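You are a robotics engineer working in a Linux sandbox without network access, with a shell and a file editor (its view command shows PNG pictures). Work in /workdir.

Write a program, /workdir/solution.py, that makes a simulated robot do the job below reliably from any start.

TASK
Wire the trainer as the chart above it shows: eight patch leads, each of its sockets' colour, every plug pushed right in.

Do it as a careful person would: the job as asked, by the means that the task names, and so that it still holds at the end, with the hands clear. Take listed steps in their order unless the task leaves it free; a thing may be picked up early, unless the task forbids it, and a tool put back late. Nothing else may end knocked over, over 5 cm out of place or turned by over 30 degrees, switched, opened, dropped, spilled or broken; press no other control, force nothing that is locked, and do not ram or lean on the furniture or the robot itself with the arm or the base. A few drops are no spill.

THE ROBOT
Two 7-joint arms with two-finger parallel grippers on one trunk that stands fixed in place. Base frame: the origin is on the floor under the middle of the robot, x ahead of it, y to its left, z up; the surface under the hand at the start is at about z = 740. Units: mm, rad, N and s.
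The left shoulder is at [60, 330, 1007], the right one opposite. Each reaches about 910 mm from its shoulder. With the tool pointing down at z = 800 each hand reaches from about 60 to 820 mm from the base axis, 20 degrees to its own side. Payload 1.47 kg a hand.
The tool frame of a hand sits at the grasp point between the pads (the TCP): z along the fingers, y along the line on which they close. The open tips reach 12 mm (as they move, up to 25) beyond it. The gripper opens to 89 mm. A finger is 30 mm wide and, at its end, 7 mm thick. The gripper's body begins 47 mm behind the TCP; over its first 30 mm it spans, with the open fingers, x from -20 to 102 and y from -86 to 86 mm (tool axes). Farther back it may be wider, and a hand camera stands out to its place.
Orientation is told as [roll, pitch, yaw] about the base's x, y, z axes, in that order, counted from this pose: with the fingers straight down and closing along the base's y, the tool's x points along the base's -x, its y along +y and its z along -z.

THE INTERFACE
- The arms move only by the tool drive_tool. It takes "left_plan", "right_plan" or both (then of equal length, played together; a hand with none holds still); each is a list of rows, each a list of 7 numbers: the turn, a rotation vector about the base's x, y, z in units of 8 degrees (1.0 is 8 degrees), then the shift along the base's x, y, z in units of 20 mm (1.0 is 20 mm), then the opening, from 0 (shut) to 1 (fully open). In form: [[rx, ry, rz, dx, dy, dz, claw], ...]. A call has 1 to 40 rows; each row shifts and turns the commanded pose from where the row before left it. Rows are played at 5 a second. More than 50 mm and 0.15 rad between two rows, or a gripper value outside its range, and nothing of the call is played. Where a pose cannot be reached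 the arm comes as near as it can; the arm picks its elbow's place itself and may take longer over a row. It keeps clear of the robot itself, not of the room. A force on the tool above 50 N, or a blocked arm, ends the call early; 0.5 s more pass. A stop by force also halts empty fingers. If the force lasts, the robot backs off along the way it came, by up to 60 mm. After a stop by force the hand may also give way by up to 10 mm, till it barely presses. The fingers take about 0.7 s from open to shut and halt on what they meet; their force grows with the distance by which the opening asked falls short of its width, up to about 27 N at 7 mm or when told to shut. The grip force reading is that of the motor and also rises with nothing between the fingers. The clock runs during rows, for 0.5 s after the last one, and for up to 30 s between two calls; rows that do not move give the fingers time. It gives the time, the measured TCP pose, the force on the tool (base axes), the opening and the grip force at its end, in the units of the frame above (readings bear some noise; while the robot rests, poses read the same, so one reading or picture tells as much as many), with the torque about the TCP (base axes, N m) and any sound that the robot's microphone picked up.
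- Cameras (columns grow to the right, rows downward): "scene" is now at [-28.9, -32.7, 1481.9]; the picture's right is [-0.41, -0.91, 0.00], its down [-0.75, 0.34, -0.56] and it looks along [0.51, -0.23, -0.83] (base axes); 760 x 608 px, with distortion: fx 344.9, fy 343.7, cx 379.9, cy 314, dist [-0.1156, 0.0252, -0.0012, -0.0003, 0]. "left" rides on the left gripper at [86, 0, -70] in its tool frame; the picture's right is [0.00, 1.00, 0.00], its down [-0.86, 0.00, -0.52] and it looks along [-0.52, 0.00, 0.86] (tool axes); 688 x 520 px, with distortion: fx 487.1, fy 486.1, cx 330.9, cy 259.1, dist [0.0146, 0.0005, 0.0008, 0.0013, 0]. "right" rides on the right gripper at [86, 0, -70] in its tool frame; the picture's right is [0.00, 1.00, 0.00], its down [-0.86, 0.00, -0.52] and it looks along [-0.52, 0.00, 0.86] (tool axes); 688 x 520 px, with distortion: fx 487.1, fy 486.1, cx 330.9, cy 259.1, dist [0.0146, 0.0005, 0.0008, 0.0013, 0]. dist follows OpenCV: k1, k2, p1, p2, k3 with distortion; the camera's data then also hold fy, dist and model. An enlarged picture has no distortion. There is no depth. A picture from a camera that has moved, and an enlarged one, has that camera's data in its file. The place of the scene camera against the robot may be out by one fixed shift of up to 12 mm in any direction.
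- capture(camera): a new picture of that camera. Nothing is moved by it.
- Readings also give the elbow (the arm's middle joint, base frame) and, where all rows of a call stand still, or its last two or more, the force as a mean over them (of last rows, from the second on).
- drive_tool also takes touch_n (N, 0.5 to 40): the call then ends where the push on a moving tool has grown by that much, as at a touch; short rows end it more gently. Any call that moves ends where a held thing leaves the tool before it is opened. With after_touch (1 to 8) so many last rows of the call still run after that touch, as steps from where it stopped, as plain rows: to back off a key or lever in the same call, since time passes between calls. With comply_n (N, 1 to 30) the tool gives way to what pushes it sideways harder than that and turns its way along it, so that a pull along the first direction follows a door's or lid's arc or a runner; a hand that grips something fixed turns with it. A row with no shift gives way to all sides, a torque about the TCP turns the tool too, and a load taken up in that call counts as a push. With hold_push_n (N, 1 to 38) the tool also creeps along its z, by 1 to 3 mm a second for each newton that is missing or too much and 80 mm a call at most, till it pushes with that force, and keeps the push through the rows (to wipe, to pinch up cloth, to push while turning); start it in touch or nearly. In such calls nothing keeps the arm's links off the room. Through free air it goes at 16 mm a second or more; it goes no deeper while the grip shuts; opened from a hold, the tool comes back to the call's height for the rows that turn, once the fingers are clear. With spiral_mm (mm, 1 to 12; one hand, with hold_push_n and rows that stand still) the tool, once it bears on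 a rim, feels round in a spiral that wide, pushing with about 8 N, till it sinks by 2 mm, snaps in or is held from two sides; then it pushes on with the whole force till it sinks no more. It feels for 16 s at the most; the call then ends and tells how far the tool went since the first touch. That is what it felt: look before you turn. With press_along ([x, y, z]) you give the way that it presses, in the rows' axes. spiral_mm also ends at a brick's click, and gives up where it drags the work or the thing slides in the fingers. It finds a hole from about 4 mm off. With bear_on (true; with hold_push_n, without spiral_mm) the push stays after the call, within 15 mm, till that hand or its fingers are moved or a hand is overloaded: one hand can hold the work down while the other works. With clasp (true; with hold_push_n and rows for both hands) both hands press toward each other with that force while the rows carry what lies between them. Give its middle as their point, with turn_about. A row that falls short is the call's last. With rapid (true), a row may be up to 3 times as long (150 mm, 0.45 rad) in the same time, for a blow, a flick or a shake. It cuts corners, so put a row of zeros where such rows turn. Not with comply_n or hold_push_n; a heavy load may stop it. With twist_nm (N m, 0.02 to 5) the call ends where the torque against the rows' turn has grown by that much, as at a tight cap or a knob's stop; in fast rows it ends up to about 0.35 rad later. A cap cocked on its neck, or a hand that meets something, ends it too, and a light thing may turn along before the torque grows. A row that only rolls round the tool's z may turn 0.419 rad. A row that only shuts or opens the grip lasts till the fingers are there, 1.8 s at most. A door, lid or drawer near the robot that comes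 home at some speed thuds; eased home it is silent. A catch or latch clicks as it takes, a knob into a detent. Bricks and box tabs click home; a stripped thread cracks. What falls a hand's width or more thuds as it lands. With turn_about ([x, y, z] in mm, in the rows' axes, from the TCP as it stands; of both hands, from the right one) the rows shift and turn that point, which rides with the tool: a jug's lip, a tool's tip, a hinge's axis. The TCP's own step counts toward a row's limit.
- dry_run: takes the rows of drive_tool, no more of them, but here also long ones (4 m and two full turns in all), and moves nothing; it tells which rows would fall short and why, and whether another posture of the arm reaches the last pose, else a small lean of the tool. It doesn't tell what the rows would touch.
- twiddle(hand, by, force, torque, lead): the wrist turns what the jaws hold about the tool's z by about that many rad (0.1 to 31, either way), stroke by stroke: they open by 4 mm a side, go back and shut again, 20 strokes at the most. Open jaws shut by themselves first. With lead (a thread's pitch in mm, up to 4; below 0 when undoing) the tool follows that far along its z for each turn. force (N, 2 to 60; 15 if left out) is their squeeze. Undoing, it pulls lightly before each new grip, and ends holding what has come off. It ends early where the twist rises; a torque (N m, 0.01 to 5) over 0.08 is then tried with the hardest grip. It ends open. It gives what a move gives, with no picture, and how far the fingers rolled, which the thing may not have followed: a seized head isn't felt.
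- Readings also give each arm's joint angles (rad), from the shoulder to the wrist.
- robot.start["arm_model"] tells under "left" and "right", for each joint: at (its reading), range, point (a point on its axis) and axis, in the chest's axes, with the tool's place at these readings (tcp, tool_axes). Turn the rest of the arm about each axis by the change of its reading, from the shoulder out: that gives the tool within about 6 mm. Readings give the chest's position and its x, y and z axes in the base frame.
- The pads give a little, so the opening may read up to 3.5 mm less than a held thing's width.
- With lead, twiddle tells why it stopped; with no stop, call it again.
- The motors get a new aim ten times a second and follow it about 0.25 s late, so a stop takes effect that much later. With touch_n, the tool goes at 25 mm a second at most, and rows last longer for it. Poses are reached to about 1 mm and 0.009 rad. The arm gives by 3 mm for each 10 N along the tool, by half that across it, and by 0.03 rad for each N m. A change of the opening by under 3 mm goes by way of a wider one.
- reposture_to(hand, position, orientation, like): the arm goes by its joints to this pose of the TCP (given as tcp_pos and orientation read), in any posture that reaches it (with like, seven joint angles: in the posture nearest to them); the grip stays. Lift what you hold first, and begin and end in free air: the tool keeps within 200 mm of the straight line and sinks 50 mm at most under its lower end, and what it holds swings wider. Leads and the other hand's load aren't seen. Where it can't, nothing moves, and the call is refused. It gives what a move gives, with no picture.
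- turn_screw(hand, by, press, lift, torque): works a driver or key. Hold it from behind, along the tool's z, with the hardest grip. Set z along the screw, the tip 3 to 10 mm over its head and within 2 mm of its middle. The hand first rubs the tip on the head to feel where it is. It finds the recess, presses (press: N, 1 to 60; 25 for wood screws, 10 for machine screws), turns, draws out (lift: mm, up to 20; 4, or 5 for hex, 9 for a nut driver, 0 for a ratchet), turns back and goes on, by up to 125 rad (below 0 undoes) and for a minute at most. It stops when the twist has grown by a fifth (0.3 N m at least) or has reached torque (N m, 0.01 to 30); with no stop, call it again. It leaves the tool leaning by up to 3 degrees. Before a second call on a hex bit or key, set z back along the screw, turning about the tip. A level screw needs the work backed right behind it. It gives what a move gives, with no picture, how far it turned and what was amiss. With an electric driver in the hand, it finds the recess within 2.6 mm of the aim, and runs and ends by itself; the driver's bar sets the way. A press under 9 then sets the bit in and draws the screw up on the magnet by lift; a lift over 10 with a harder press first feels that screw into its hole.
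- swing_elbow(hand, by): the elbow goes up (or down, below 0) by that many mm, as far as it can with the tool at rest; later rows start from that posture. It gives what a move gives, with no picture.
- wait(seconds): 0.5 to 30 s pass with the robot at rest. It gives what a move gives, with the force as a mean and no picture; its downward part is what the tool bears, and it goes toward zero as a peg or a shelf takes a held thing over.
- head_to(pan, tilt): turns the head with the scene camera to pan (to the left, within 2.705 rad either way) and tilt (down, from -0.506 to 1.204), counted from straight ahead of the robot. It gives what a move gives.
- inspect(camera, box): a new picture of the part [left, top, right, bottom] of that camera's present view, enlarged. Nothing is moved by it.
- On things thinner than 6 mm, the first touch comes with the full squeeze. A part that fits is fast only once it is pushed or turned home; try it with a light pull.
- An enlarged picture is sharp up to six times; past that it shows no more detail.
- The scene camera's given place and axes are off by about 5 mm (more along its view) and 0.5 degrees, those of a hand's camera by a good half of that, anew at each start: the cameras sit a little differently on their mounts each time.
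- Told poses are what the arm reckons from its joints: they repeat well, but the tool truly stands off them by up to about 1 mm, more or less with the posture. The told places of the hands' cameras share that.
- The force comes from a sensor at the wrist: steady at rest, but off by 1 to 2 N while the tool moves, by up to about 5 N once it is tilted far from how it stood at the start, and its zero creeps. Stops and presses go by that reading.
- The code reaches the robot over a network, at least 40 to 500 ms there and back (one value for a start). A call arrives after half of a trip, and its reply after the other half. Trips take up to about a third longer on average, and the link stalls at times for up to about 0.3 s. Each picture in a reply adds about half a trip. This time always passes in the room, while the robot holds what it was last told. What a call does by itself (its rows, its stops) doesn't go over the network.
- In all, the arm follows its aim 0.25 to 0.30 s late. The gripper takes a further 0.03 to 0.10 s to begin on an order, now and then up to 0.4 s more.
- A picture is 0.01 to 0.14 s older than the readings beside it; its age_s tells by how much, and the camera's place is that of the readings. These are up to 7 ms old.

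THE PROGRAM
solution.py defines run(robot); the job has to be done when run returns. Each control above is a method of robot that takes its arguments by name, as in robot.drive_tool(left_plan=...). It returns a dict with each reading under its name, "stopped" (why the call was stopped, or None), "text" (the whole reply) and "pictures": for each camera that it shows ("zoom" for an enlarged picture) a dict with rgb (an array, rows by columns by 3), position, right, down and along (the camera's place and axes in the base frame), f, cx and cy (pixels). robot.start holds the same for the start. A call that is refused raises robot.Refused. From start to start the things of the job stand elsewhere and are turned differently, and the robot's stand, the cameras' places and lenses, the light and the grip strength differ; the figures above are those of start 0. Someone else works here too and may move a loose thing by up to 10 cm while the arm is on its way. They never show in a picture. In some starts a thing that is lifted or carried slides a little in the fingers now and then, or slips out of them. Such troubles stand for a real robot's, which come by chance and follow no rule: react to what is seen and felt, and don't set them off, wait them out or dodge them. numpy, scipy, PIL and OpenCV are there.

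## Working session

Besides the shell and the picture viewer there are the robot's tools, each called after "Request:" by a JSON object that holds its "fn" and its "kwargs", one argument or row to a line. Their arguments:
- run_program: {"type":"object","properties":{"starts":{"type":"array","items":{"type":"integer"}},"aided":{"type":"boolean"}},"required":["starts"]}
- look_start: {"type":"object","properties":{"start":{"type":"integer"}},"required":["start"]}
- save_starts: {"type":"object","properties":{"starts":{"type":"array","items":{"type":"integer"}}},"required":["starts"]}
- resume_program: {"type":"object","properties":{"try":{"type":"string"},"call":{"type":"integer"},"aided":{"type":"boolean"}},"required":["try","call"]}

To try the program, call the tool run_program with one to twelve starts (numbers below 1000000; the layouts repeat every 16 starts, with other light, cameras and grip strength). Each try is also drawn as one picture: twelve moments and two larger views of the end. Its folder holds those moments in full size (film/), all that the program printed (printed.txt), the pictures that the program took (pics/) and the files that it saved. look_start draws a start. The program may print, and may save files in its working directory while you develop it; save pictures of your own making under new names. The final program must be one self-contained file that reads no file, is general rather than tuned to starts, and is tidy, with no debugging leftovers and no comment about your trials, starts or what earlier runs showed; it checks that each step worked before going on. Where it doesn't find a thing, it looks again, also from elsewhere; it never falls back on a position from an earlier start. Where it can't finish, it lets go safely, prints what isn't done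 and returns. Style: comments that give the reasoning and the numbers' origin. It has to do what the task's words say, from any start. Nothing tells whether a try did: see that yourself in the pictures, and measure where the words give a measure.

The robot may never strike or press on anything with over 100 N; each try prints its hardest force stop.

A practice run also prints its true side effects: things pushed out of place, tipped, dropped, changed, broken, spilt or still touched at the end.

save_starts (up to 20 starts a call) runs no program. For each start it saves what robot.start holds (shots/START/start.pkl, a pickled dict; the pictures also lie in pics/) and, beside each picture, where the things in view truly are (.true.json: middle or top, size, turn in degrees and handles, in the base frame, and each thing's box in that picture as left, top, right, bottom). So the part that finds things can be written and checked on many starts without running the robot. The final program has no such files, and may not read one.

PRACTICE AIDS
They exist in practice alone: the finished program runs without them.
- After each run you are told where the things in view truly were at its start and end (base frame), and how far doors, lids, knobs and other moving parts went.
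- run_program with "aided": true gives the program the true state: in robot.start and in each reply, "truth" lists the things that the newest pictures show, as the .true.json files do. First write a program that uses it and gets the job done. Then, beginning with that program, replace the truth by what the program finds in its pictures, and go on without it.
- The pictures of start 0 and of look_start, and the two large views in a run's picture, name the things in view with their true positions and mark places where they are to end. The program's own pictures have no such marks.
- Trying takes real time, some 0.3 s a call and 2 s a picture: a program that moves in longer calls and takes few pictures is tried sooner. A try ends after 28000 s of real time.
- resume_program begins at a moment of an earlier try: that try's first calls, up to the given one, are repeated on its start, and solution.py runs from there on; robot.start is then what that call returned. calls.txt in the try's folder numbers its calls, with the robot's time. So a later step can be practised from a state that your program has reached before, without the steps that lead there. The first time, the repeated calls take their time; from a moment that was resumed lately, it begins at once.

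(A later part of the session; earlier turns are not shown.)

```bash
cd /workdir && sed -n 400,800p src/60_job.py
```

```text
        rig.drive(hand, [shifted(clear[-1], -bench.local(clear[-1][0])[2] * UP)], 25, touch_n=3.0)
        rig.grip(hand, OPEN)

    # ---- sockets ----

    def way_in(self, socket, hand):
        """The best way for a hand into a socket, between the plugs already there, or None. It comes
        to the lower row from the side, and to the upper one from half above."""
        held, options = usual_hold(None), []
        for azimuth in (90, 80, 70, 55, 47, 40, 33, 25, 15, 0, -20, -38, -55, -70, -80):
            way = WayIn(self.bench, hand, socket, azimuth * SIDE[hand])
            fingers, body = way.room(self.plugged - {socket}), self.hand_room(way.pose(held, -PIN_LEN))
            misses = sum((w.socket, w.hand) == (socket, hand) and abs(w.azimuth - way.azimuth) < 12 for w in self.missed)
            if fingers > (2.5 if socket < 8 else -1):
                way.cost = (abs(abs(azimuth) - (35 if socket < 8 else 80)) / 20 + 3 * (azimuth < 0) + misses
                            + max(0, 8 - fingers) / 4 + max(0, 12 - body) / 3)
                options.append(way)
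        best = None
        for way in sorted(options, key=lambda w: w.cost):
            if way.cost < (best.cost if best else 12):
                way.plan = self.rig.plan(hand, [way.entry(), *way.in_and_out(held)], keep=30)
                way.cost += way.plan.cost
                best = way if way.cost < (best.cost if best else 12) else best
        DEV_log("way in", socket, hand, best and (round(best.cost, 1), best.azimuth))  # DEV
        return best

    def ways_in(self, socket):
        ways = [way for way in (self.way_in(socket, hand) for hand in HANDS) if way]
        if not ways:
            raise Setback("neither hand can get at socket %d" % socket)
        return sorted(ways, key=lambda way: way.cost)

    def line_up(self, way):
        """From the standoff, measure the socket and how the plug sits in the fingers."""
        rig, hand = self.rig, way.hand
        bench, held = self.near.get(hand, self.bench), None
        free = [s for s in range(16) if s not in self.plugged and np.linalg.norm(SOCKETS[s] - SOCKETS[way.socket]) < 130]
        # The lead's own cord may hide the socket; a step to the side uncovers it.
        for aside in (0, 13, -13):
            self.go(hand, [way.standoff(self.held, aside)], 80)
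            self.check_hold(hand)
            view = rig.look(hand)
            held = held or gripped_plug(view, rig.pose(hand), usual_hold(self.held.colour))
            rings = ring_pixels(view, bench, self.colours, free)
            if rings:
                bench = self.near[hand] = refit_bench(bench, [(view, rings)], free_yaw=False)
            way.hole = bench.point(SOCKETS[way.socket])
            if way.socket in rings:
                way.hole = view.on_plane(rings[way.socket], way.hole, way.out)[0]
            DEV_log("rings", list(rings), "bench", bench.origin - self.bench.origin, "hole", way.hole - bench.point(SOCKETS[way.socket]))  # DEV
            if held and (way.socket in rings or len(rings) > 3):
                break
        self.held = held if held and abs(slant_of(held) - SLANT) < 15 else usual_hold(self.held.colour)

    def tip(self, way):
        """The held pin's tip from the socket's mouth: how deep in, how far back, how far aside."""
        position, axes = self.rig.pose(way.hand)
        return np.array([-way.out, way.back, way.aside]) @ (position + axes @ self.held.at(-PIN_LEN) - way.hole)

    def probe(self, way, hops):
        """Feel for the socket at each of the offsets in turn. Returns the one at which the pin went in.
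        The pin is lifted between tries, since sliding it over the face turns the plug in the fingers."""
        rig, hand, clear = self.rig, way.hand, 9.0
        for hop in hops:
            self.go(hand, [way.pose(self.held, clear, *hop)], 60)
            before = self.tip(way)  # DEV
            # A pin that misses stops dead at the face; one that is in slides on with 2 to 3 N.
            rig.drive(hand, [way.pose(self.held, -9, *hop)], 9, touch_n=6.0)
            DEV_log("probe", hop, "from", before, "to", self.tip(way), "F", np.array([-way.out, way.back, way.aside]) @ rig.force(hand))  # DEV
            self.check_hold(hand)
            if self.tip(way)[0] > 5:
                return hop
            clear = 4.5 - self.tip(way)[0]
            self.go(hand, [way.pose(self.held, clear, *hop)], 40)
        return None

    def seat(self, way, hop):
        """Push a plug whose pin has found the socket right in, and let go.

        The last 5 mm take about 10 N and end with a snap. But the arm yields sideways as it pushes,
        which may wedge the pin, and the fingers slide along the plug till their corners meet the
        face, 6 mm on. Then they let go, take a fresh hold further back and push again."""
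        rig, hand = self.rig, way.hand
        for push in (20.0, 24.0, 26.0, 28.0, 30.0):
            if rig.drive(hand, [way.pose(self.held, -self.tip(way)[0] - 16, *hop)], 9, touch_n=push):
                rig.drive(hand, [way.pose(self.held, -self.tip(way)[0], *hop)], 20)
            depth, snapped = self.tip(way)[0], "snap" in rig.sounds
            DEV_log("push", snapped, self.tip(way), "F", np.array([-way.out, way.back, way.aside]) @ rig.force(hand))  # DEV
            on_face = depth > PIN_LEN + 4.3
            if on_face and not snapped and push == 20:
                break       # the pin may be beside the socket, so the plug mustn't be let go
            rig.grip(hand, RELEASE)
            DEV_truth(self, way)  # DEV
            if snapped and (not on_face or push == 30):
                return
            self.go(hand, [way.pose(self.held, -min(depth, PIN_LEN - 1), *hop)], 20)
            rig.grip(hand, 0)
            self.check_hold(hand)
        raise Setback("the %s plug didn't snap into socket %d" % (self.held.colour, way.socket))

    def insert(self, way):
        """From the standoff: put the held plug right in and let go."""
        rig, hand = self.rig, way.hand
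        self.missed.append(way)
        # The socket takes a pin from a little under 2 mm off.
        for hops in ([(1.8, 0), (-1.8, 0), (0, 1.8), (0, -1.8)], [(2.2, 2.2), (-2.2, -2.2), (2.2, -2.2), (-2.2, 2.2)]):
            self.line_up(way)
            rig.sounds = ""
            hop = self.probe(way, [(0, 0)] + hops)
            if hop:
                break
        else:
            raise Setback("the pin didn't go into socket %d" % way.socket)
        self.seat(way, hop)
        self.missed.pop()
        self.set_plugged(self.plugged | {way.socket})
        seen, clear = way.way_out(rig.aim[hand])
        self.go(hand, [seen], 90)
        rig.look(hand)  # DEV
        self.go(hand, [clear], 130, opening=OPEN)

    def check_sockets(self):
        """Look down on the trainer, and strike off the sockets that have lost their plug: those whose
        place is bare from each of two sides."""
        rig, lost, seen = self.rig, set(self.plugged), set()
        rig.sounds = ""
        for aside in (40, -40):
            for hand in self.hands() if lost else ():
                self.begin(hand)
                # The fingers hide what lies beyond the middle of the picture.
                view = rig.look_at(hand, self.bench.point([50, aside, FACE_Z]), 400, (15, 25, 5))
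                if view:
                    fingers, plugs = hull_mask(view, view.fingers), {s: seated_plug(self.bench, s) for s in lost}
                    DEV_log("sockets", " ".join("%d:%.2f" % (s, coloured(view, p, COLOURS)) for s, p in plugs.items()))  # DEV
                    shown = {s for s, p in plugs.items() if view.shows(p.at(25), 10) and not view.sample(fingers, p.rims()[None]).any()}
                    lost -= {s for s in shown if coloured(view, plugs[s], COLOURS) > 0.45}
                    seen |= shown
                    break
        self.set_plugged(self.plugged - (lost & seen))

    # ---- a lead's first end ----

    def plan_lead(self, lead, plug, grip, way, seconds):
        """Plan to lift a lead by this lying plug, lay the other one where it can be taken to the
        second socket, and go into the first. Returns the best Laying, or None."""
        bench, taken, best = self.bench, plug.turned(grip.twist, grip.behind), None
        # Straight up at first, since the pin may be next to the trainer's side. Then to over the other
        # plug, which so leaves the bench without a swing; or nearer, where the reach is too short for that.
        mate = (self.litter.joined(bench, plug)[1] + [plug])[0]
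        for inward in (0, 70, 140):
            lift = [shifted(grasp_pose(taken, bench), 170 * UP - 15 * taken.pin)] + [
                hanging_pose(bench, mate.face - bench.way([inward, 0, 0]), taken.pin, HANG + h) for h in (-60, 30)]
            plan = self.plan_taking(way.hand, plug, grip, lift)
            if plan.cost < 6:
                break
        else:
            return None
        # The hanging plug is lower than the trainer and its cords, so it goes round the corner.
        x = bench.local(plan.pose[0])[0]
        round_corner = [shifted(plan.pose, bench.way([-150 - x, 0, 0]))] if x > -110 else []
        plan = self.rig.extend(plan, round_corner)
        for cost, free in self.lanes(lead, way.socket, self.litter.without(bench, plug)):
            if best and cost > best.cost - 0.5 or plan.cost == np.inf:
                break
            cost += min(12, *(self.plan_carrying(free, USUAL, second, way.socket).cost + (second.hand != way.hand)
                              for second in seconds)) / 3
            # The plug is headed halfway between the wall and the way it will point in the socket, if it
            # can be: from there the hand swivels to the socket without putting a curl in the cord.
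            for heading in HEADINGS:
                pin = bench.way(turn(UP, -np.sign(way.azimuth) * heading)[:, 0])
                lay = laying_poses(bench, free, pin) + [hanging_pose(bench, way.ready(free), pin, READY)]
                whole = self.rig.link(self.rig.extend(plan, lay), way.plan, free.at(PLUG_LEN))
                if whole.cost < 9 and (best is None or cost + whole.cost / 2 < best.cost):
                    best = Laying(cost + whole.cost / 2, whole, lift, round_corner + lay[:1], lay[1:], free)
                if whole.cost < 2:
                    break
        return best

    def loose_plugs(self, lead):
        """The plugs of a lead's colour that belong to no plugged lead, in one part of the bench after
        another. The side of its socket comes first."""
        side = np.sign(SOCKETS[lead.lower, 1])
        spots = [(x, y * side) for x, y in ((-40, 290), (60, 330), (-150, 330), (-130, 0), (-60, 520), (-110, -230), (40, -330))]
        if lead.free:       # a lead was on its way to the socket
            spots.insert(0, (-140, (SOCKETS[lead.lower, 1] + self.bench.local(lead.free.face)[1]) / 2))
        for spot in spots:
            found = self.survey(spot)[1]
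            for other in self.waiting(lead.colour):
                if not any(other.free.matches(p) for p in self.litter.plugs):
                    self.find_free_plug(other)
            found = [p for p in found if p.colour == lead.colour and p.outline > 0.55 and not self.owned(p)]
            if found:
                yield sorted(found, key=self.awkwardness)

    def awkwardness(self, plug):
        """A lead whose other plug is free too lies on top. Those near the sockets go first, as that
        clears the strip where free plugs are laid."""
        x, y = self.bench.local(plug.face)[:2]
        return (6 * (1 - plug.outline) + 2 * self.failures(plug) + abs(y) / 200 + max(0, x + 100) / 100
                + sum(min(crowding(mate)[0], 60) / 25 for mate in self.litter.joined(self.bench, plug)[1][:1]))

    def choose_laying(self, lead, plugs, ways, seconds):
        """The best way to begin a lead by one of these plugs, as (plug, grip, way in, Laying), or None."""
        best = (np.inf, None)
        options = [(self.awkwardness(plug) + cost + way.cost / 2, plug, grip, way)
                   for plug in plugs if self.failures(plug) < 3 for cost, grip in self.grips(plug) for way in ways]
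        for cost, plug, grip, way in sorted(options, key=lambda o: o[0]):
            laying = cost < best[0] - 1.5 and self.plan_lead(lead, plug, grip, way, seconds)
            if laying and cost + laying.cost / 2 < best[0]:
                best = (cost + laying.cost / 2, (plug, grip, way, laying))
        return best[1]

    def bring_out(self, plugs, usable):
        """None of these plugs can be taken as it lies: move one to a place at which it can, else to any."""
        return (any(self.move_plug(plug, self.places(plug), test) for test in (usable, bool) for plug in plugs)
                or any(self.pull_cord(plug, plug.face, self.places(plug)) for plug in plugs))

    def first_end(self, lead):
        ways, seconds = self.ways_in(lead.lower), self.ways_in(lead.upper)
        for found in self.loose_plugs(lead):
            choice = self.choose_laying(lead, found, ways, seconds)
            if choice:
                break
            if self.bring_out(found, lambda place: any(self.plan_lead(lead, place, USUAL, way, seconds) for way in ways)):
                raise Setback("a lead had to be moved first")
        else:
            raise Setback("no %s lead could be taken" % lead.colour)
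        plug, grip, way, laying = choice
        DEV_log("lay", self.bench.local(plug.face), round(laying.cost, 1), self.bench.local(laying.free.face), laying.free.pin, "heading", laying.lay[0][1] @ usual_hold(None).pin)  # DEV
        self.take(plug, grip, laying.plan)
        self.carry(way.hand, plug, laying.lift)
        self.litter, lead.free = self.litter.without(self.bench, plug), laying.free
        self.begun = [other for other in self.begun if other is not lead] + [lead]
        self.go(way.hand, laying.over, 150, gently=True)
        self.go(way.hand, laying.lay, 110)
        self.litter.add(self.bench, laying.free)
        self.rig.swivel(way.plan, laying.free.at(PLUG_LEN))
        self.insert(way)
        # Before anything else is laid beside it, it is noted where the free plug came to lie.
        if self.next_lead() is not lead:
            self.find_free_plug(lead)

    # ---- a lead's second end ----

    def find_free_plug(self, lead):
        """Note where the free plug of a lead with one plug in lies. False if it isn't found.

        Other plugs of its colour may lie near it. It is one that wasn't known as a loose lead's, to
        which the colour runs on from the socket, and near where it should be. Waiting leads of the
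        same colour claim their own plugs by the same signs."""
        bench, loose = self.bench, [p for p in self.litter.plugs if not self.owned(p)]

        def doubts(owner, view, found):
            seated = seated_plug(bench, self.anchor(owner), lead.colour)
            return [min(150, np.linalg.norm(p.face - owner.free.face)) + 100 * (1 - p.outline)
                    + [0, 70, 1000][any(p.matches(q) for q in loose) + (not tied)]
                    + 1000 * (np.linalg.norm(p.at(PLUG_LEN) - seated.at(PLUG_LEN)) > CORD_LEN + 10)
                    for p, tied in zip(found, tied_to(view, seated, found))]

        socket = SOCKETS[self.anchor(lead)]
        middle = (socket + PLUG_LEN * FACE_N + 2 * bench.local(lead.free.face))[:2] / 3
        best = (1000, None)
        for spot, distance, tilts in ((middle, 350, (10, 25)), (middle, 440, (30, 15)),
                                      ((-110, socket[1] + 90), 470, (10, 25)), ((-110, socket[1] - 90), 470, (10, 25))):
            view, found = self.survey(spot, distance, tilts=tilts)
            found = [p for p in found if p.colour == lead.colour and p.outline > 0.5]
            if found:
                owners = [o for o in self.waiting(lead.colour) if o is lead or view.shows(o.free.at(15), 20)]
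                table = np.array([doubts(owner, view, found) for owner in owners])
                DEV_log("free plug doubts", [o.lower for o in owners], table.round().tolist())  # DEV
                for i, j in zip(*linear_sum_assignment(table)):
                    DEV_log("free plug", owners[i].lower, bench.local(found[j].face), found[j].pin, "expected", bench.local(owners[i].free.face), owners[i].free.pin)  # DEV
                    if table[i, j] < 150:
                        owners[i].free = found[j]
                    if owners[i] is lead and table[i, j] < best[0]:
                        best = (table[i, j], found[j])
            # A doubtful plug is accepted only when all pictures have shown no better one.
            if best[0] < 150:
                break
        lead.free = best[1] or lead.free
        return best[1] is not None

    def tail(self, socket):
        return seated_plug(self.bench, socket).at(PLUG_LEN)

    def carrying_poses(self, plug, grip, way):
        taken = plug.turned(grip.twist, grip.behind)
        return [shifted(grasp_pose(taken, self.bench), 40 * UP), hanging_pose(self.bench, way.ready(taken), taken.pin, READY)]

    def plan_carrying(self, plug, grip, way, anchor):
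        """A plan for taking the free plug of the lead in socket `anchor` to another socket."""
        plan = self.plan_taking(way.hand, plug, grip, self.carrying_poses(plug, grip, way))
        return self.rig.link(plan, way.plan, self.tail(anchor))

    def choose_carrying(self, plug, ways, anchor):
        """The best way to take a free plug to its socket, as (grip, way in, plan), or None."""
        best = (np.inf, None)
        options = [(cost + way.cost / 2 + (way.hand in self.rig.parked) / 2, grip, way)
                   for cost, grip in self.grips(plug) for way in ways if self.failures(plug) < 3]
        for cost, grip, way in sorted(options, key=lambda o: o[0]):
            plan = self.plan_carrying(plug, grip, way, anchor) if cost < best[0] - 0.5 else Plan.none(way.hand)
            if plan.cost < 9 and cost + plan.cost / 2 < best[0]:
                best = (cost + plan.cost / 2, (grip, way, plan))
        return best[1]

    def second_end(self, lead):
        anchor = self.anchor(lead)
        found = self.find_free_plug(lead)
        plug, ways = lead.free, self.ways_in(lead.upper + lead.lower - anchor)
        rest, choice = self.litter.without(self.bench, plug, 0), found and self.choose_carrying(plug, ways, anchor)
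        if not choice:
            lanes = self.lanes(lead, anchor, rest)
            place = found and self.move_plug(plug, lanes, lambda place: any(
                self.plan_carrying(place, USUAL, way, anchor).cost < 6 for way in ways))
            # A plug that isn't in sight most likely hangs over the bench's edge.
            near = plug.face if found else self.bench.point([BENCH_FRONT, self.bench.local(plug.face)[1], 0])
            place = place or self.pull_cord(seated_plug(self.bench, anchor, lead.colour), near, lanes)
            if place:
                self.litter, lead.free = rest, place
            raise Setback("the free %s plug couldn't be taken as it lay" % lead.colour)
        grip, way, plan = choice
        self.take(plug, grip, plan)
        self.carry(way.hand, plug, self.carrying_poses(plug, grip, way))
        self.litter = rest
        self.rig.swivel(way.plan, self.tail(anchor))
        self.insert(way)

    # ---- the whole job ----

    def next_lead(self):
        """Each hand fills its half of the lower row from the middle outward, so that it always comes
        in over empty sockets. A lead is finished as soon as its loop will cover no empty socket
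        and no other lead lies on it."""
        todo = [lead for lead in self.leads if not {lead.upper, lead.lower} <= self.plugged and lead.setbacks < PATIENCE]
        waiting = [lead for lead in reversed(self.waiting()) if lead in todo]
        fresh = sorted((lead for lead in todo if lead not in waiting),
                       key=lambda lead: (SOCKETS[lead.lower, 1] > 0, abs(SOCKETS[lead.lower, 1])))
        lines = [lead_line(self.bench, self.anchor(lead), lead.free) for lead in waiting]
        ready = [lead for k, lead in enumerate(waiting) if not any(other.lower in lead.span for other in fresh)
                 and all(nearest(lines[k], later).min() > 15 for later in lines[:k])]
        return (ready + fresh + [None])[0]

    def get_clear(self, lead):
        """After a setback: put down what is held, and take the fingers out of the leads."""
        rig = self.rig
        for hand in set(HANDS) - rig.parked:
            if self.holding(hand):
                self.attempt(self.set_aside, hand, lead, tidy=False)
            if rig.claw[hand] == 0:
                rig.grip(hand, RELEASE)
            pose = rig.pose(hand)
            if self.bench and self.bench.gap(pose[0]) < 70:
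                back = shifted(pose, -55 * pose[1][:, 2] + 10 * UP)
                rig.drive(hand, [back], 60)
                rig.drive(hand, [shifted(back, 50 * UP)], 80)

    def attempt(self, step, *args, tidy=True):
        """Do a step. False after a setback."""
        try:
            step(*args)
            return True
        except Setback as setback:
            DEV_log("SETBACK", setback)  # DEV
            self.trouble = setback
            if tidy:
                self.attempt(self.get_clear, *(args or [None]), tidy=False)
            return False

    def wire(self):
        while self.next_lead():
            lead = self.next_lead()
            DEV_log("=== lead", lead.upper, lead.lower, self.anchor(lead))  # DEV
            lead.setbacks += not self.attempt(self.first_end if self.anchor(lead) is None else self.second_end, lead)
            DEV_shot(self)  # DEV
            # A plug that is pulled out pops.
            if "pop" in self.rig.sounds or not self.next_lead():
                self.attempt(self.check_sockets)

    def run(self):
        if all(any(self.attempt(step) for _ in range(3)) for step in (self.find_bench, self.learn_chart)):
            # The right hand works first, and may lay a plug on the left: see what lies there.
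            self.attempt(self.survey, (-80, 230), tidy=False)
            self.wire()
        for hand in HANDS if self.bench else ():
            any(self.attempt(self.park, hand, tidy=False) for _ in range(2))
        DEV_shot(self)  # DEV
        empty = sorted(set(range(16)) - self.plugged)
        if empty:
            print("Not done: no plug in " + ", ".join("%s socket %d" % (("upper", "lower")[s // 8], s % 8 + 1) for s in empty)
                  + " (counted from the left). Last trouble: %s." % self.trouble)
        else:
            print("All eight leads are in.")


def run(robot):
    Job(robot).run()
```

```bash
cd /workdir && cat dev/devlib.py dev/off.py dev/lanes.py dev/feas.py dev/s3.sh dev/lg.sh dev/sum.sh; ls dev; ls runs 2>/dev/null | tail -3; ls
```

```text
import time, pickle
np.set_printoptions(precision=2, suppress=True, linewidth=170)
DEV = {"t": time.time(), "t0": time.time(), "n": 0, "verbose": True}
def DEV_log(*a):
    with open(DEV.get("file", "log.txt"), "a") as f: print(f"[{DEV['n']} {DEV.get('clock', 0):.0f}s {time.time()-DEV['t0']:.0f}r]", *a, file=f)
def DEV_call(rig, name, args, reply):
    DEV["n"] += 1; DEV["name"]=name; t = time.time(); c = rig.now.get("clock", 0)
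    if reply.get("pictures"):
        keep = {k: v for k, v in rig.now.items() if k not in ("pictures", "arm_model", "text")}
        keep["pictures"] = {k: {**p, "rgb": cv2.imencode(".jpg", p["rgb"][..., ::-1], [1, 97, cv2.IMWRITE_JPEG_SAMPLING_FACTOR, cv2.IMWRITE_JPEG_SAMPLING_FACTOR_444])[1]} for k, p in reply["pictures"].items()}
        keep["mounts"] = {h: (m.eye, m.axes) for h, m in getattr(rig, "mounts", {}).items()}
        b = getattr(rig, "bench", None); keep["bench"] = b and (b.origin, b.yaw)
        pickle.dump(keep, open(f"c{DEV['n']:04d}.pkl", "wb"))
    if DEV["verbose"] or reply.get("stopped"):
        h = args.get("hand") or ("left" if "left_plan" in args else "right" if "right_plan" in args else None)
        if h: DEV_log("   ", name, h, f"{c-DEV.get('clock',0):.1f}s {t-DEV['t']:.1f}r", rig.pose(h)[0], "F", rig.force(h), "w", rig.width(h), "q", rig.joints(h), (reply.get("stopped") or "").replace("the force on the tool changed by as much as was asked; the commanded pose now lies on the row's line, as far along as the tool got","TOUCH")[:300],
            [l for l in reply.get("text","").splitlines() if not l.startswith(("left_","right_","chest","head ","clock","truth","stopped"))] or "")
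    DEV["t"] = t; DEV["clock"] = c
def DEV_err(rig,hand):
    p,a=rig.pose(hand); q,b=rig.aim[hand]
    with open("err.txt","a") as f: print(DEV['n'],DEV['name'],*(p-q).round(2),round(np.degrees(angle_between(a,b)),2),round(float(np.linalg.norm(rig.force(hand))),1),int(bool(rig.now.get("stopped"))),file=f)
def DEV_shot(job):
    rig=job.rig
    if "box" not in DEV:
        v=View(rig.picture("scene")); uv=v.project(job.bench.point([[x,y,z] for x,z in ((-260,0),(70,180)) for y in (-330,330)]))
        DEV["box"]=[*np.maximum(uv.min(0),0),*np.minimum(uv.max(0),v.size)]
    rig.zoom(DEV["box"]); DEV_log("shot")
def DEV_truth(job,way):
    if "truth" not in job.rig.robot.start or not DEV.get("truth"): return
    r=job.rig.robot.capture(camera=way.hand); hole=job.bench.point(SOCKETS[way.socket])
    t=[x for x in r.get("truth",[]) if x["name"].endswith("plug") and np.linalg.norm(np.array(x["centre"])-hole)<30]
    DEV_log("truth",way.socket,[(x["centre"],x.get("foot_top_z"),x.get("tilt")) for x in t])
import glob,sys,os
for _f in sorted(glob.glob('/workdir/src/*.py')): exec(compile(open(_f).read(),_f,'exec'))
exec(open('/workdir/dev/devlib.py').read())
def load(run,n,st="*"):
    s=pickle.load(open(glob.glob(f'/workdir/runs/{run:03d}_start{st}/c{n:04d}.pkl')[0],'rb')); (cam,p),=s['pictures'].items(); p['rgb']=cv2.imdecode(p['rgb'],1)[...,::-1].copy(); v=View(p); pose=None
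    if cam in HANDS:
        pose=(np.array(s[cam+'_tcp_pos']),Rotation.from_euler('xyz',s[cam+'_orientation']).as_matrix()@TOOL_DOWN)
        if cam in s['mounts']: m=Mount(p,pose); m.eye,m.axes=s['mounts'][cam]; v=m.view(p,pose,s[cam+'_grip_width'])
    return v,pose,(Bench(*s['bench']) if s['bench'] else None),s
def start(s): return pickle.load(open(f'/workdir/shots/{s}/start.pkl','rb'))
DEV['file']='/dev/stdout'

cols=[{'r':'red','b':'blue','y':'yellow','g':'green'}[k] for k in 'rbyyygggbryygygg']
def draw(v,plugs,mask=None,k=1):
    im=v.rgb[...,::-1].copy()
    if mask is not None: im[mask>0]=im[mask>0]//2
    im=cv2.resize(im,None,fx=k,fy=k,interpolation=cv2.INTER_CUBIC)
    P=lambda p:((v.project(p)+0.5)*k-0.5)
    for p in plugs:
        cv2.polylines(im,[(cv2.convexHull(P(p.rims()).astype(np.float32))*16).astype(np.int32)],True,(255,0,255),1,cv2.LINE_AA,4)
        a,b=P(p.at(np.array([0,-16.]))).astype(int); cv2.line(im,tuple(a),tuple(b),(255,255,0),1); cv2.putText(im,'%.2f'%p.outline,tuple(b),0,0.4,(0,0,0),1)
    return im
exec(open('/workdir/dev/feas.py').read())
DEV['file']='/dev/null'
ims=[]
C={'red':(0,0,255),'green':(0,160,0),'yellow':(0,200,220),'blue':(255,0,0)}
for s in map(int,sys.argv[2:]):
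    job=fake(s); b=job.bench; out=[]; t=time.time()
    job.take=job.go=job.put_down=job.carry=lambda *a,**k:None; job.rig.aim={h:(np.zeros(3),np.eye(3)) for h in HANDS}
    P2=lambda p:(int(450-b.local(p)[1]),int(200-b.local(p)[0]))
    im=np.full((460,900,3),255,np.uint8); cv2.rectangle(im,(450-184,80),(450+184,268),(128,128,128),1); cv2.line(im,(0,455),(900,455),(0,0,0))
    for c,m in job.litter.maps.items():
        for q in job.litter.cells[m]: cv2.circle(im,P2(b.point(q)),1,C[c])
    for p in job.litter.plugs: cv2.line(im,P2(p.at(5)),P2(p.at(28)),C[p.colour],12)
    drawn={}; W=lambda w:f"{w.hand[0].upper()}{w.azimuth}({w.cost:.0f})"
    while job.next_lead():
        lead=job.next_lead(); upper,lower=lead.upper,lead.lower
        if job.anchor(lead) is not None:
            ways=job.ways_in(upper); c=job.choose_carrying(lead.free,ways,lower)
            if c: out.append(f"T{upper}:{W(c[1])}{c[2].cost:.0f}"+(f"t{c[0].twist}" if c[0].twist else ""))
            else:
                lanes=job.lanes(lead,lower,job.litter.without(b,lead.free,0))
                r=job.move_plug(lead.free,lanes,lambda p: any(job.plan_carrying(p,USUAL,w,lower).cost<6 for w in ways))
                out.append(f"T{upper}:[MOVE {np.round(b.local(lead.free.face)[:2])}->{r and np.round(b.local(r.face)[:2])}]")
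            job.litter.maps[lead.colour][drawn[lower]]=False; job.litter.plugs=[p for p in job.litter.plugs if p is not lead.free]; job.set_plugged(job.plugged|{upper}); continue
        try: ways=job.ways_in(lower)
        except Setback: ways=[]
        second=job.ways_in(upper)
        c=sorted([p for p in job.litter.plugs if p.colour==cols[lower] and not job.owned(p) and (job.bench.local(p.face)[1]>0)==(lower<12)],key=job.awkwardness)
        ch=job.choose_laying(lead,c,ways,second); tag=""
        if c and not ch:
            for p in c:
                pl=job.move_plug(p,job.places(p),lambda place: any(job.plan_lead(lead,place,USUAL,w,second) for w in ways))
                if pl:
                    job.litter=job.litter.without(b,p); ch=job.choose_laying(lead,[pl],ways,second); tag="mv"; cv2.line(im,P2(p.face),P2(pl.face),(128,128,128),1); break
        if ch:
            p,g,w,r=ch; job.litter=job.litter.without(job.bench,p); cv2.putText(im,str(lower),P2(p.at(-25)),0,0.45,(0,0,0),1); lead.free=r.free
            hd=round(np.degrees(np.arctan2(*(r.lay[0][1]@usual_hold(None).pin)[1::-1])))
            out.append(f"B{lower-8}:{tag}{W(w)}{r.cost:.0f}/{r.plan.cost:.0f}h{hd}"+(f"t{g.twist}" if g.twist else ""))
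        else:
            if c: job.litter=job.litter.without(job.bench,c[0])
            lead.free=job.lanes(lead,lower,job.litter)[0][1]; out.append(f"B{lower-8}:NONE({len(c)};{','.join(map(W,ways))})")
        f=lead.free; line=lead_line(b,lower,f); pts=np.vstack([np.linspace(u,v,12) for u,v in zip(line,line[1:])])
        drawn[lower]=job.litter.index(b,pts); job.litter.maps[lead.colour][drawn[lower]]=True
        cv2.line(im,P2(f.at(0)),P2(f.at(42)),(255,0,255),3); cv2.polylines(im,[np.array([P2(q) for q in line])],False,(255,0,255),1); cv2.putText(im,f"{lower}",P2(f.at(0)),0,0.45,(255,0,255),1)
        job.begun.append(lead); job.litter.plugs.append(f); job.set_plugged(job.plugged|{lower})
    print(s," ".join(out),f"{time.time()-t:.0f}s",flush=True)
    cv2.putText(im,str(s),(60,130),0,1,(0,0,0),2); ims.append(im[100:,50:850])
cv2.imwrite('/workdir/tmp/'+sys.argv[1],np.vstack([np.hstack(ims[i:i+2]) for i in range(0,len(ims),2)]))
exec(open('/workdir/dev/off.py').read())
B=pickle.load(open('/workdir/tmp/benches.pkl','rb')); P=pickle.load(open('/workdir/tmp/plugs.pkl','rb'))
PAIRS=[(0,9),(1,8),(2,11),(3,13),(4,10),(5,14),(6,15),(7,12)]
def fake(s):
    st=start(s); _R=Rig.__init__; Rig.__init__=lambda *a:None; job=Job(None); Rig.__init__=_R; rig=job.rig
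    rig.now=dict(st); rig.arms={h:Arm(st,h) for h in HANDS}; rig.parked=set(); rig.cords=np.zeros((0,4)); rig.bench=Bench([*B[s][0][:2],740],B[s][1]); rig.aim={}
    job.colours=cols; job.leads=[Lead(u,l,cols[l]) for u,l in PAIRS]
    plugs=[Plug(*p) for side in P[s] for p in side]
    job.litter.plugs=plugs
    for p in plugs:
        m=min((q for q in plugs if q is not p and q.colour==p.colour),key=lambda q:abs(np.linalg.norm(q.face-p.face)-38)+50*(1-q.pin@p.pin))
        pts=np.vstack([p.at(np.arange(-10,150,1.0)),np.linspace(p.at(150),m.at(150),40)])
        for o in (-2,0,2): job.litter.maps[p.colour][job.litter.index(job.bench,pts+[o,0,0])]=True
    return job
#!/bin/bash
# very compact summary: s3.sh run start
grep -E "===|SETBACK|move plug|pull cord|heard.*(pop|thud)" /workdir/runs/$(printf %03d $1)_start$2/log.txt | sed -E -e 's/^\[([0-9]+) [0-9]+s [0-9]+r\]/\1/' -e 's/=== lead ([0-9]+) ([0-9]+) None/==B\2/' -e 's/=== lead ([0-9]+) ([0-9]+) ([0-9]+)/==T\1/' -e 's/([0-9])\.[0-9]*/\1/g' -e 's/drive_tool.*heard.*(pop|thud).*/\U\1/' -e 's/reposture_to.*heard.*(pop|thud).*/\U\1/' -e 's/  */ /g' -e 's/SETBACK/!!/' -e 's/ to \[.*//' -e 's/the (left|right) hand was stopped: stopped in row [0-9]+ \((left|right) hand\): /STOP /' -e 's/the force on the tool changed by as much as was asked.*/touch/' -e "s/the free [a-z]+ plug couldn't be taken as it lay/not taken/" | cut -c1-${3:-62} | awk '{ if ($2 ~ /^==/) printf " %s@%s", substr($2,3),$1; else printf " {%s}", $0 } END {print ""}'
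#!/bin/bash
# lg.sh run start from to
awk -v a=$3 -v b=$4 '{n=substr($1,2)+0; if ($1 ~ /^\[[0-9]+$/ && n>=a && n<=b) print}' /workdir/runs/$(printf %03d $1)_start$2/log.txt | sed -e 's/\["[a-z]* joints allow[^"]*",\? \?\]\?//' -e 's/  */ /g' | cut -c1-${5:-210}
#!/bin/bash
# sum.sh run start [pattern]
grep -v -e "     reposture_to" -e "     drive_tool" /workdir/runs/$(printf %03d $1)_start$2/log.txt | grep -E "${3:-.}" | cut -c1-${4:-190}
base0.py
devlib.py
e1.py
e10.py
e2.py
e3.py
e4.py
e5.py
e6.py
e7.py
e8.py
e9.py
ed.py
feas.py
feas2.py
feas3.py
grips.py
ins.py
kin0.py
landed.py
lanes.py
lg.sh
mt.py
off.py
orders.py
push.py
pushes.py
pv.py
s2.sh
s3.sh
sum.sh
undef.py
016_start29
016_start30
016_start31
build.sh
dev
pics
runs
shots
solution.py
src
src_v1
src_v2
src_v3
src_v4
start0
tmp
```

```bash
cd /workdir && for s in 16 17 18 19 21 23 25 26 28 29 30 31; do dev/sum.sh 16 $s "\] (push|probe)" | sed -E 's/^\[([0-9]+) [^]]*\]/\1/; s/  */ /g' | awk -v s=$s '/probe/{p=$0; next} {if(p!=""){sub(/from.*to/,"",p); printf "\n%s %s", s, p; p=""}; $1="";$2=""; printf " |%s", $0}' | grep -E "\|.*\|" ; done | cut -c1-260 | head -50; for s in 16 17 18 19 21 23 25 26 28 29 30 31; do dev/sum.sh 16 $s "\] (push|probe)" | sed -E 's/^\[([0-9]+) [^]]*\]/\1/; s/  */ /g' | awk -v s=$s '/probe/{p=$0; next} {if(p!=""){sub(/from.*to/,"",p); printf "\n%s %s", s, p; p=""}; $1="";$2=""; printf " |%s", $0}' | grep -vE "\|.*\|" | grep . | shuf -n 1 --random-source=solution.py; done
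```

```text
16 428 probe (0, 0)  [ 7.38 -0.6 0.43] F [-3.46 0.53 1.03] |  False [ 9.93 -1.35 0.16] F [-1.7 -2.22 -0.1 ] |  False [13.41 -2.1 0.44] F [-0.99 -2.91 -0.8 ] |  True [19.03 -2.04 0.05] F [-1.7 -2.26 0.18]
16 582 probe (0, 0)  [ 7.14 -0.3 0.88] F [-5.02 1.24 -0.14] |  False [12.41 -2.27 0.34] F [-2.97 -0.94 -0.45] |  True [19.17 -1.79 0.3 ] F [-2.47 -0.58 -0.17]
17 222 probe (0, 0)  [ 8.5 -1.35 0.41] F [-2.05 -2.47 0.36] |  True [20.31 -1.29 0.1 ] F [-1.27 -3. 1.39] |  True [20.29 -2.69 0.17] F [ 1.34 -2.48 1.51]
17 473 probe (0, 0)  [7.73 0.14 0.91] F [-5.66 0.42 0.39] |  False [16.26 -1.02 1.11] F [-3.47 -1.55 1.73] |  False [16.94 -1.66 0.95] F [-0.43 -1.37 1.85] |  False [20.19 -1.73 1.13] F [-2.26 -1.77 0.64] |  True [20.03 -2.48 1.13] F [-2.05 -1.47 0.83]
17 571 probe (0, 0)  [ 9.16 -1.17 0.86] F [-2.9 -4.45 1.01] |  True [20.44 -0.79 0.58] F [-2.19 -4.22 0.9 ] |  True [22.85 -1.34 0.87] F [-2.76 -2.38 1.37] |  True [23.06 -1.48 0.43] F [-2.26 -1.9 2.11] |  True [22.86 -1.81 1.07] F [-2.19 -2.94 1.71] |  True [
18 100 probe (0, 0)  [ 6.04 -1.06 0.07] F [-5.8 1. -0.75] |  False [ 9.71 -1.69 -0.14] F [-3.11 -1.52 -0.6 ] |  False [13.63 -1.69 -0.31] F [-1.63 -2.69 -0.32] |  False [16.25 -2.06 -0.28] F [-1.77 -2.18 -0.27] |  True [20.17 -1.66 -0.03] F [-2.27 -1.82 -1.12]
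18 306 probe (0, 0)  [ 7.97 -0.72 0.39] F [-3.39 0.79 1.58] |  False [10.43 -1.4 -0.03] F [-2.62 -2.5 1.37] |  False [13.98 -2.14 0.76] F [-2.48 -2.15 1.6 ] |  True [20.5 -2.2 0.26] F [-1.49 -2.48 2.08] |  True [17.9 -2.8 0.54] F [-0.22 -2.87 2.15]
18 701 probe (0, 0)  [ 9. -0.74 0.73] F [0.21 1. 1.29] |  False [20.19 -0.15 -0.46] F [-4.17 0.56 -0.36] |  False [21.5 0.46 0.43] F [-2.34 2.51 0.36] |  True [21.27 0.12 0.21] F [-1.84 1.82 0.24] |  True [21.47 -0.22 0.16] F [-3.68 0.93 -0.36] |  True [21.68 
18 797 probe (0, 0)  [ 9.06 -0.64 -0.06] F [-4.45 0.13 -1.34] |  True [20.87 0.75 0.35] F [-7.36 1.37 -3.2 ] |  True [20.79 0.4 0.42] F [-3.61 3.06 -1.25] |  True [20.87 0.67 0.45] F [-6.15 1.97 -1.44] |  True [20.74 0.22 0.06] F [-6.86 1.75 -1.91] |  True [20
18 841 probe (0, 0)  [ 9.05 -0.66 -0.8 ] F [-2.54 0.83 -1.87] |  True [21.63 -0.56 -0.43] F [-5.94 0.4 -2.17] |  True [22.22 0.49 -0.29] F [-4.31 1.87 -1.84] |  True [22.33 0.82 -0.31] F [-4.1 2.31 -1.42] |  True [22.31 0.28 -0.4 ] F [-4.1 2.9 -1.39] |  True [
19 35 probe (0, 0)  [ 6.33 -0.3 -0.78] F [ 0.07 -0.55 -0.26] |  False [ 7.7 -3.21 -0.02] F [-2.55 2.61 -1.32] |  True [13.73 -5.88 -0.17] F [-1.06 -1.39 -0.4 ]
19 69 probe (0, 0)  [ 6.17 -0.93 0.13] F [ 0.35 -0.04 0.37] |  False [ 7.06 -3.27 0.27] F [-2.48 3.04 -0.61] |  True [13.96 -5.92 -0.3 ] F [-1.41 -1.03 -1.25]
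21 145 probe (0, 0)  [ 5.74 0.49 -0.14] F [ 0.85 0.89 -0.16] |  False [10.09 -3.43 0.02] F [-0.35 3.56 0.59] |  True [15.24 -5.37 -0.1 ] F [-0.35 0.55 0.84]
23 61 probe (0, 0)  [ 7.8 -0.08 -0.54] F [-3.96 0.23 -0.33] |  False [13.03 -1.89 0.05] F [-2.97 -1.17 0.35] |  True [20.38 -2.25 0.01] F [-0.21 -0.85 0.94] |  True [18.45 -1.59 -0.21] F [ 0.72 -2.9 1.38]
23 98 probe (0, 0)  [8.47 0.04 0.14] F [-3.82 0.85 0.28] |  False [12.55 -0.55 -0.15] F [-1.83 -1.21 0.65] |  True [18.14 -0.96 -0.2 ] F [ 0.01 -1.92 1.21]
26 72 probe (0, 0)  [ 8.02 -1.04 -0.44] F [-3.18 -2.57 -0.77] |  False [13.01 -0.57 -0.33] F [-2.05 -4.3 -0.75] |  True [17.53 -1.51 -0.52] F [-1.84 -4.46 -0.5 ]
26 107 probe (0, 0)  [ 8.53 -0.55 -0.62] F [-3.04 -2.23 -1.11] |  False [12.04 -0.43 -0.12] F [-0.28 -4.46 -1.08] |  False [13.04 -1. -0.46] F [-0.42 -4.92 0.3 ] |  False [14.04 -0.44 -0.58] F [ 0.43 -4.53 1.38] |  False [14.56 -0.97 -0.62] F [ 0.36 -4.64 1.32
26 181 probe (0, 0)  [ 7.47 -0.63 0.17] F [-3.39 -0.66 0.03] |  False [15.29 -0.06 0.27] F [-0.49 -2.17 3.09] |  False [18.23 -1.43 0.49] F [-0.92 -3.33 1.85] |  False [19.44 -1.89 0.32] F [-1.77 -3.16 1.31] |  False [18.83 -1.45 0.41] F [-1.13 -3.14 1.77] |  
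26 255 probe (0, 0)  [ 7.41 -0.64 -0.58] F [-4.1 -2.17 -0.77] |  False [10.7 -0.78 -0.12] F [-1.84 -4.51 -0.78] |  False [13.42 -1.24 -0.39] F [-1.91 -4.54 0.16] |  True [18.15 -1.95 -0.5 ] F [-2.19 -4.49 -0.14]
26 316 probe (0, 0)  [ 7.76 -0.76 -0.49] F [-2.26 -2.39 0.48] |  False [16.66 -0.27 -0.76] F [-2.26 -2.15 0.33] |  False [18.6 -0.32 -1.17] F [-3.18 -1.74 1.61] |  True [18.87 -0.53 -1.1 ] F [-2.26 -1.66 1.08]
28 32 probe (0, 0)  [ 7.79 -0.98 0.06] F [-1.63 -0.55 -0.84] |  False [11.95 -3.76 -0.98] F [-3.32 2.08 -0.87] |  True [17.14 -5.59 -0.9 ] F [-3.82 1.13 -2.21]
28 171 probe (0, 0)  [ 7.53 -0.2 -0.03] F [-1.48 -0.36 -0.87] |  False [13.26 -2.08 -0.36] F [-3.32 1.05 -1.55] |  True [18.98 -1.66 -0.1 ] F [-2.62 -1.02 -1.76]
29 64 probe (0, 0)  [ 8.27 -0.86 -0.67] F [-3.18 -0.67 -1.53] |  False [12.9 -1.11 -0.42] F [-1.13 -2.39 -0.3 ] |  True [18.13 -1.14 -0.56] F [-0.43 -3.3 0.87]
29 156 probe (0, 0)  [ 7.04 -0.85 -0.53] F [-4.67 0.94 -1.6 ] |  False [ 8.92 -1.28 -0.14] F [-1.98 -1.87 -0.82] |  True [15.96 -1.9 -0.35] F [-0.99 -2.49 0.29]
30 348 probe (0, 0)  [ 7.51 -0.12 0.22] F [-5.37 1.39 0.35] |  False [13.44 -0.62 0.19] F [ 0.07 -0.88 1.56] |  True [17.5 -0.55 0.25] F [ 0.13 -2.12 -0.31]
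30 635 probe (0, 0)  [ 8.61 -0.18 -0.9 ] F [-4.17 1.77 0.23] |  False [14.23 -3.04 -0.74] F [-3.6 0.17 0.53] |  True [19.04 -1.3 -0.85] F [-1.55 -0.23 0.6 ]
31 172 probe (0, 0)  [8.94 0.55 0.61] F [-2.83 0.34 0.65] |  True [20.35 0.61 0.65] F [-3.32 0.68 1.01] |  True [16.46 -1.04 0.96] F [-1.84 -1.81 1.87]
31 200 probe (0, 0)  [ 8.97 -0.56 0.4 ] F [-1.06 -1.57 -0.37] |  True [21.46 -0.47 0.37] F [-3.68 -1.32 -0.7 ] |  True [17.24 -1.35 0.88] F [-0.78 -1.87 0.48]
16 36 probe (0, 0)  [ 8.91 -0.73 -0.34] F [-4.45 -2.2 -0.4 ] |  True [19.33 -0.34 -0.33] F [-5.59 -1.46 0.33]
17 33 probe (0, 0)  [ 8.72 -0.31 -0.39] F [-4.03 0.33 0.16] |  True [16.81 -0.39 0.16] F [-1.84 -1.33 0.52]
18 34 probe (0, 0)  [ 7.38 -0.36 0.15] F [-2.97 1.23 -2.37] |  True [16.2 0.2 0.01] F [-2.97 0.86 -2. ]
19 102 probe (0, 0)  [ 7.75 -1.39 -0.93] F [-2.12 -1.5 -1.03] |  True [15.56 -1.16 -0.2 ] F [-3.25 -0.76 -0.87]
21 33 probe (0, 0)  [ 7.95 -0.52 -0.35] F [-3.68 -0.76 -0.3 ] |  True [15.84 -1.17 -0.92] F [-1.84 -1.18 -0.37]
23 32 probe (0, 0)  [ 7.2 -0.65 0.04] F [-2.62 -0.05 -1.36] |  True [17.3 -1.06 0.03] F [-2.12 -1.41 -0.46]
25 34 probe (0, 0)  [ 8.56 -1.01 -0.27] F [-3.04 0.97 0.91] |  True [15.6 -1.1 -0.18] F [-1.34 -0.04 2.09]
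26 39 probe (0, 0)  [ 8.33 -0.9 0.72] F [-2.4 -0.2 1.11] |  True [17.18 -0.97 0.51] F [-1.56 -1.2 1.08]
28 65 probe (0, 0)  [ 7.27 -0.82 -0.02] F [-5.44 0.43 -1.58] |  True [15.13 -1.65 -0.06] F [-3.32 -1.39 -1.55]
29 33 probe (0, 0)  [ 7.9 -0.91 -0.22] F [-3.61 -0.25 -0.89] |  True [16.57 -1.21 0.22] F [-1.49 -2.1 0.15]
30 35 probe (0, 0)  [ 7.06 -0.69 -0.59] F [-5.3 -0.28 0.27] |  True [15.04 -0.5 -0.57] F [ 0.15 -2.54 -1.7 ]
31 35 probe (0, 0)  [ 7.34 -1.4 -0.76] F [-3.89 -2.05 -1.29] |  True [18.44 -1.38 -0.5 ] F [-2.13 -2.6 -0.98]
```

```bash
cd /workdir && dev/lg.sh 16 26 102 122 250 | cut -c1-230 | sed -E 's/ q \[[^]]*\]//' ; dev/lg.sh 16 19 31 42 400 | sed -E 's/ q \[[^]]*\]//' | cut -c1-330
```

```text
[102 222s 386r] reposture_to right 1.5s 3.8r [505.8 116.6 896.5] F [-0.6 2.4 -0.7] w 12.0 
[103 223s 390r] reposture_to right 1.5s 4.0r [497.9 92.5 905.5] F [-0.5 2.3 0. ] w 12.0 
[104 225s 393r] drive_tool right 1.6s 3.3r [537.3 92.2 864. ] F [-0.6 2.4 -0.1] w 12.0 
[105 226s 395r] gripped front 0.1 (85) rear 1.7 (0.158)
[105 226s 395r] rings [4, 5, 6, 7, 14] bench [ 0.26 -0.28 1.9 ] hole [ 0.05 -0.16 0.05]
[106 226s 398r] drive_tool right 1.9s 3.3r [537.7 132.9 844.6] F [-0.5 2.7 -0.1] w 12.0 
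[107 228s 404r] drive_tool right 2.7s 6.2r [549.5 133.2 831.5] F [-3.2 2. 1.1] w 12.0 
[107 231s 404r] probe (0, 0) from [-9.02 0.02 0.35] to [ 8.53 -0.55 -0.62] F [-3.04 -2.23 -1.11]
[108 231s 409r] drive_tool right 2.5s 4.9r [551.9 136.9 828.9] F [-15.2 -1.4 11.8] w 12.0 
[109 234s 412r] drive_tool right 1.5s 2.8r [552.2 133.4 829.4] F [-1.5 4.2 -1.1] w 12.0 
[109 235s 412r] push False [12.04 -0.43 -0.12] F [-0.28 -4.46 -1.08]
[110 235s 414r] drive_tool right 1.1s 1.7r [552.4 133. 829.6] F [-0.6 2.6 0.1] w 17.2 
[111 236s 415r] drive_tool right 0.9s 1.6r [552.3 133.1 829.6] F [-0.7 2.8 0. ] w 17.2 
[112 237s 417r] drive_tool right 1.2s 1.4r [552.3 133.1 829.7] F [-0.4 2.8 0.2] w 12.0 
[113 238s 421r] drive_tool right 2.5s 4.8r [553. 136.8 827.3] F [-15.7 -2.1 13.4] w 12.0 
[114 241s 424r] drive_tool right 1.5s 2.4r [552.7 133.8 828.4] F [-0.7 4.9 -0.1] w 12.0 
[114 242s 424r] push False [13.04 -1. -0.46] F [-0.42 -4.92 0.3 ]
[115 242s 426r] drive_tool right 1.1s 1.7r [553.1 132.7 828.3] F [-0.5 2.3 0.2] w 17.2 
[116 243s 426r] drive_tool right 0.9s 0.8r [553.3 132.6 829.6] F [-0.8 2.6 0.1] w 17.2 
[117 244s 428r] drive_tool right 1.1s 1.8r [553.3 132.6 829.6] F [-0.9 2.4 0. ] w 12.0 
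[118 245s 434r] drive_tool right 2.5s 5.7r [553.5 137. 826.8] F [-15.4 -3.4 13.2] w 12.0 
[119 248s 437r] drive_tool right 1.5s 3.0r [553.3 133.4 827.7] F [0.7 4.7 0.1] w 12.0 
[119 249s 437r] push False [14.04 -0.44 -0.58] F [ 0.43 -4.53 1.38]
[120 249s 439r] drive_tool right 1.1s 2.4r [553.2 133.4 828.7] F [-0.7 2.6 0.3] w 17.2 
[121 250s 440r] drive_tool right 0.9s 0.7r [553.3 133.4 828.7] F [-0.5 2.7 0.5] w 17.2 
[122 251s 442r] drive_tool right 1.1s 1.9r [553.3 133.4 828.7] F [-0.5 2.5 0.3] w 12.0 
[31 73s 124r] reposture_to right 1.8s 3.6r [549.9 73.5 908.8] F [0.1 0.4 0. ] w 12.2 
[32 75s 128r] drive_tool right 1.6s 3.8r [589.2 73.9 866.8] F [0.2 0.4 0.2] w 12.2 
[33 76s 130r] gripped front 0.6 (90) rear 2.9 (0.124)
[33 76s 130r] rings [2, 3, 4, 5, 9, 10, 11, 12] bench [-2.01 2.29 -0.49] hole [ 0.04 -0.19 0.04]
[34 76s 133r] drive_tool right 2.6s 3.3r [586.7 118.9 845.4] F [ 0.2 0.2 -0.1] w 12.2 
[35 79s 138r] drive_tool right 3.2s 5.3r [597.5 118.5 833.8] F [-0.2 0.5 -0.3] w 12.2 stopped in row 11 (right hand): TOUCH 
[35 82s 138r] probe (0, 0) from [-9.38 -0.3 0.13] to [ 6.33 -0.3 -0.78] F [ 0.07 -0.55 -0.26]
[36 82s 144r] drive_tool right 2.9s 6.1r [598.9 120.6 832.7] F [-2.4 -2.8 1.2] w 12.2 stopped in row 9 (right hand): TOUCH 
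[36 85s 144r] push False [ 7.7 -3.21 -0.02] F [-2.55 2.61 -1.32]
[37 85s 147r] drive_tool right 1.7s 2.8r [598.9 120.4 832.5] F [0.2 0.3 0.2] w 16.7 
[38 87s 148r] drive_tool right 1.0s 1.0r [598.7 121.8 832.4] F [0.2 0.1 0.1] w 16.7 
[39 88s 150r] drive_tool right 1.2s 2.4r [598.8 121.7 832.5] F [0.1 0.1 0.3] w 12.2 
[40 89s 155r] drive_tool right 2.7s 4.8r [603.4 122.4 828. ] F [-15.4 -9. 12. ] w 12.2 'heard: snap']
[41 92s 158r] drive_tool right 1.4s 2.8r [602.9 122.8 827.9] F [-1.2 1.3 0.3] w 12.2 
[41 93s 158r] push True [13.73 -5.88 -0.17] F [-1.06 -1.39 -0.4 ]
[42 93s 161r] drive_tool right 1.2s 2.8r [603.9 122.4 828. ] F [0.3 0.1 0.1] w 17.1 
```

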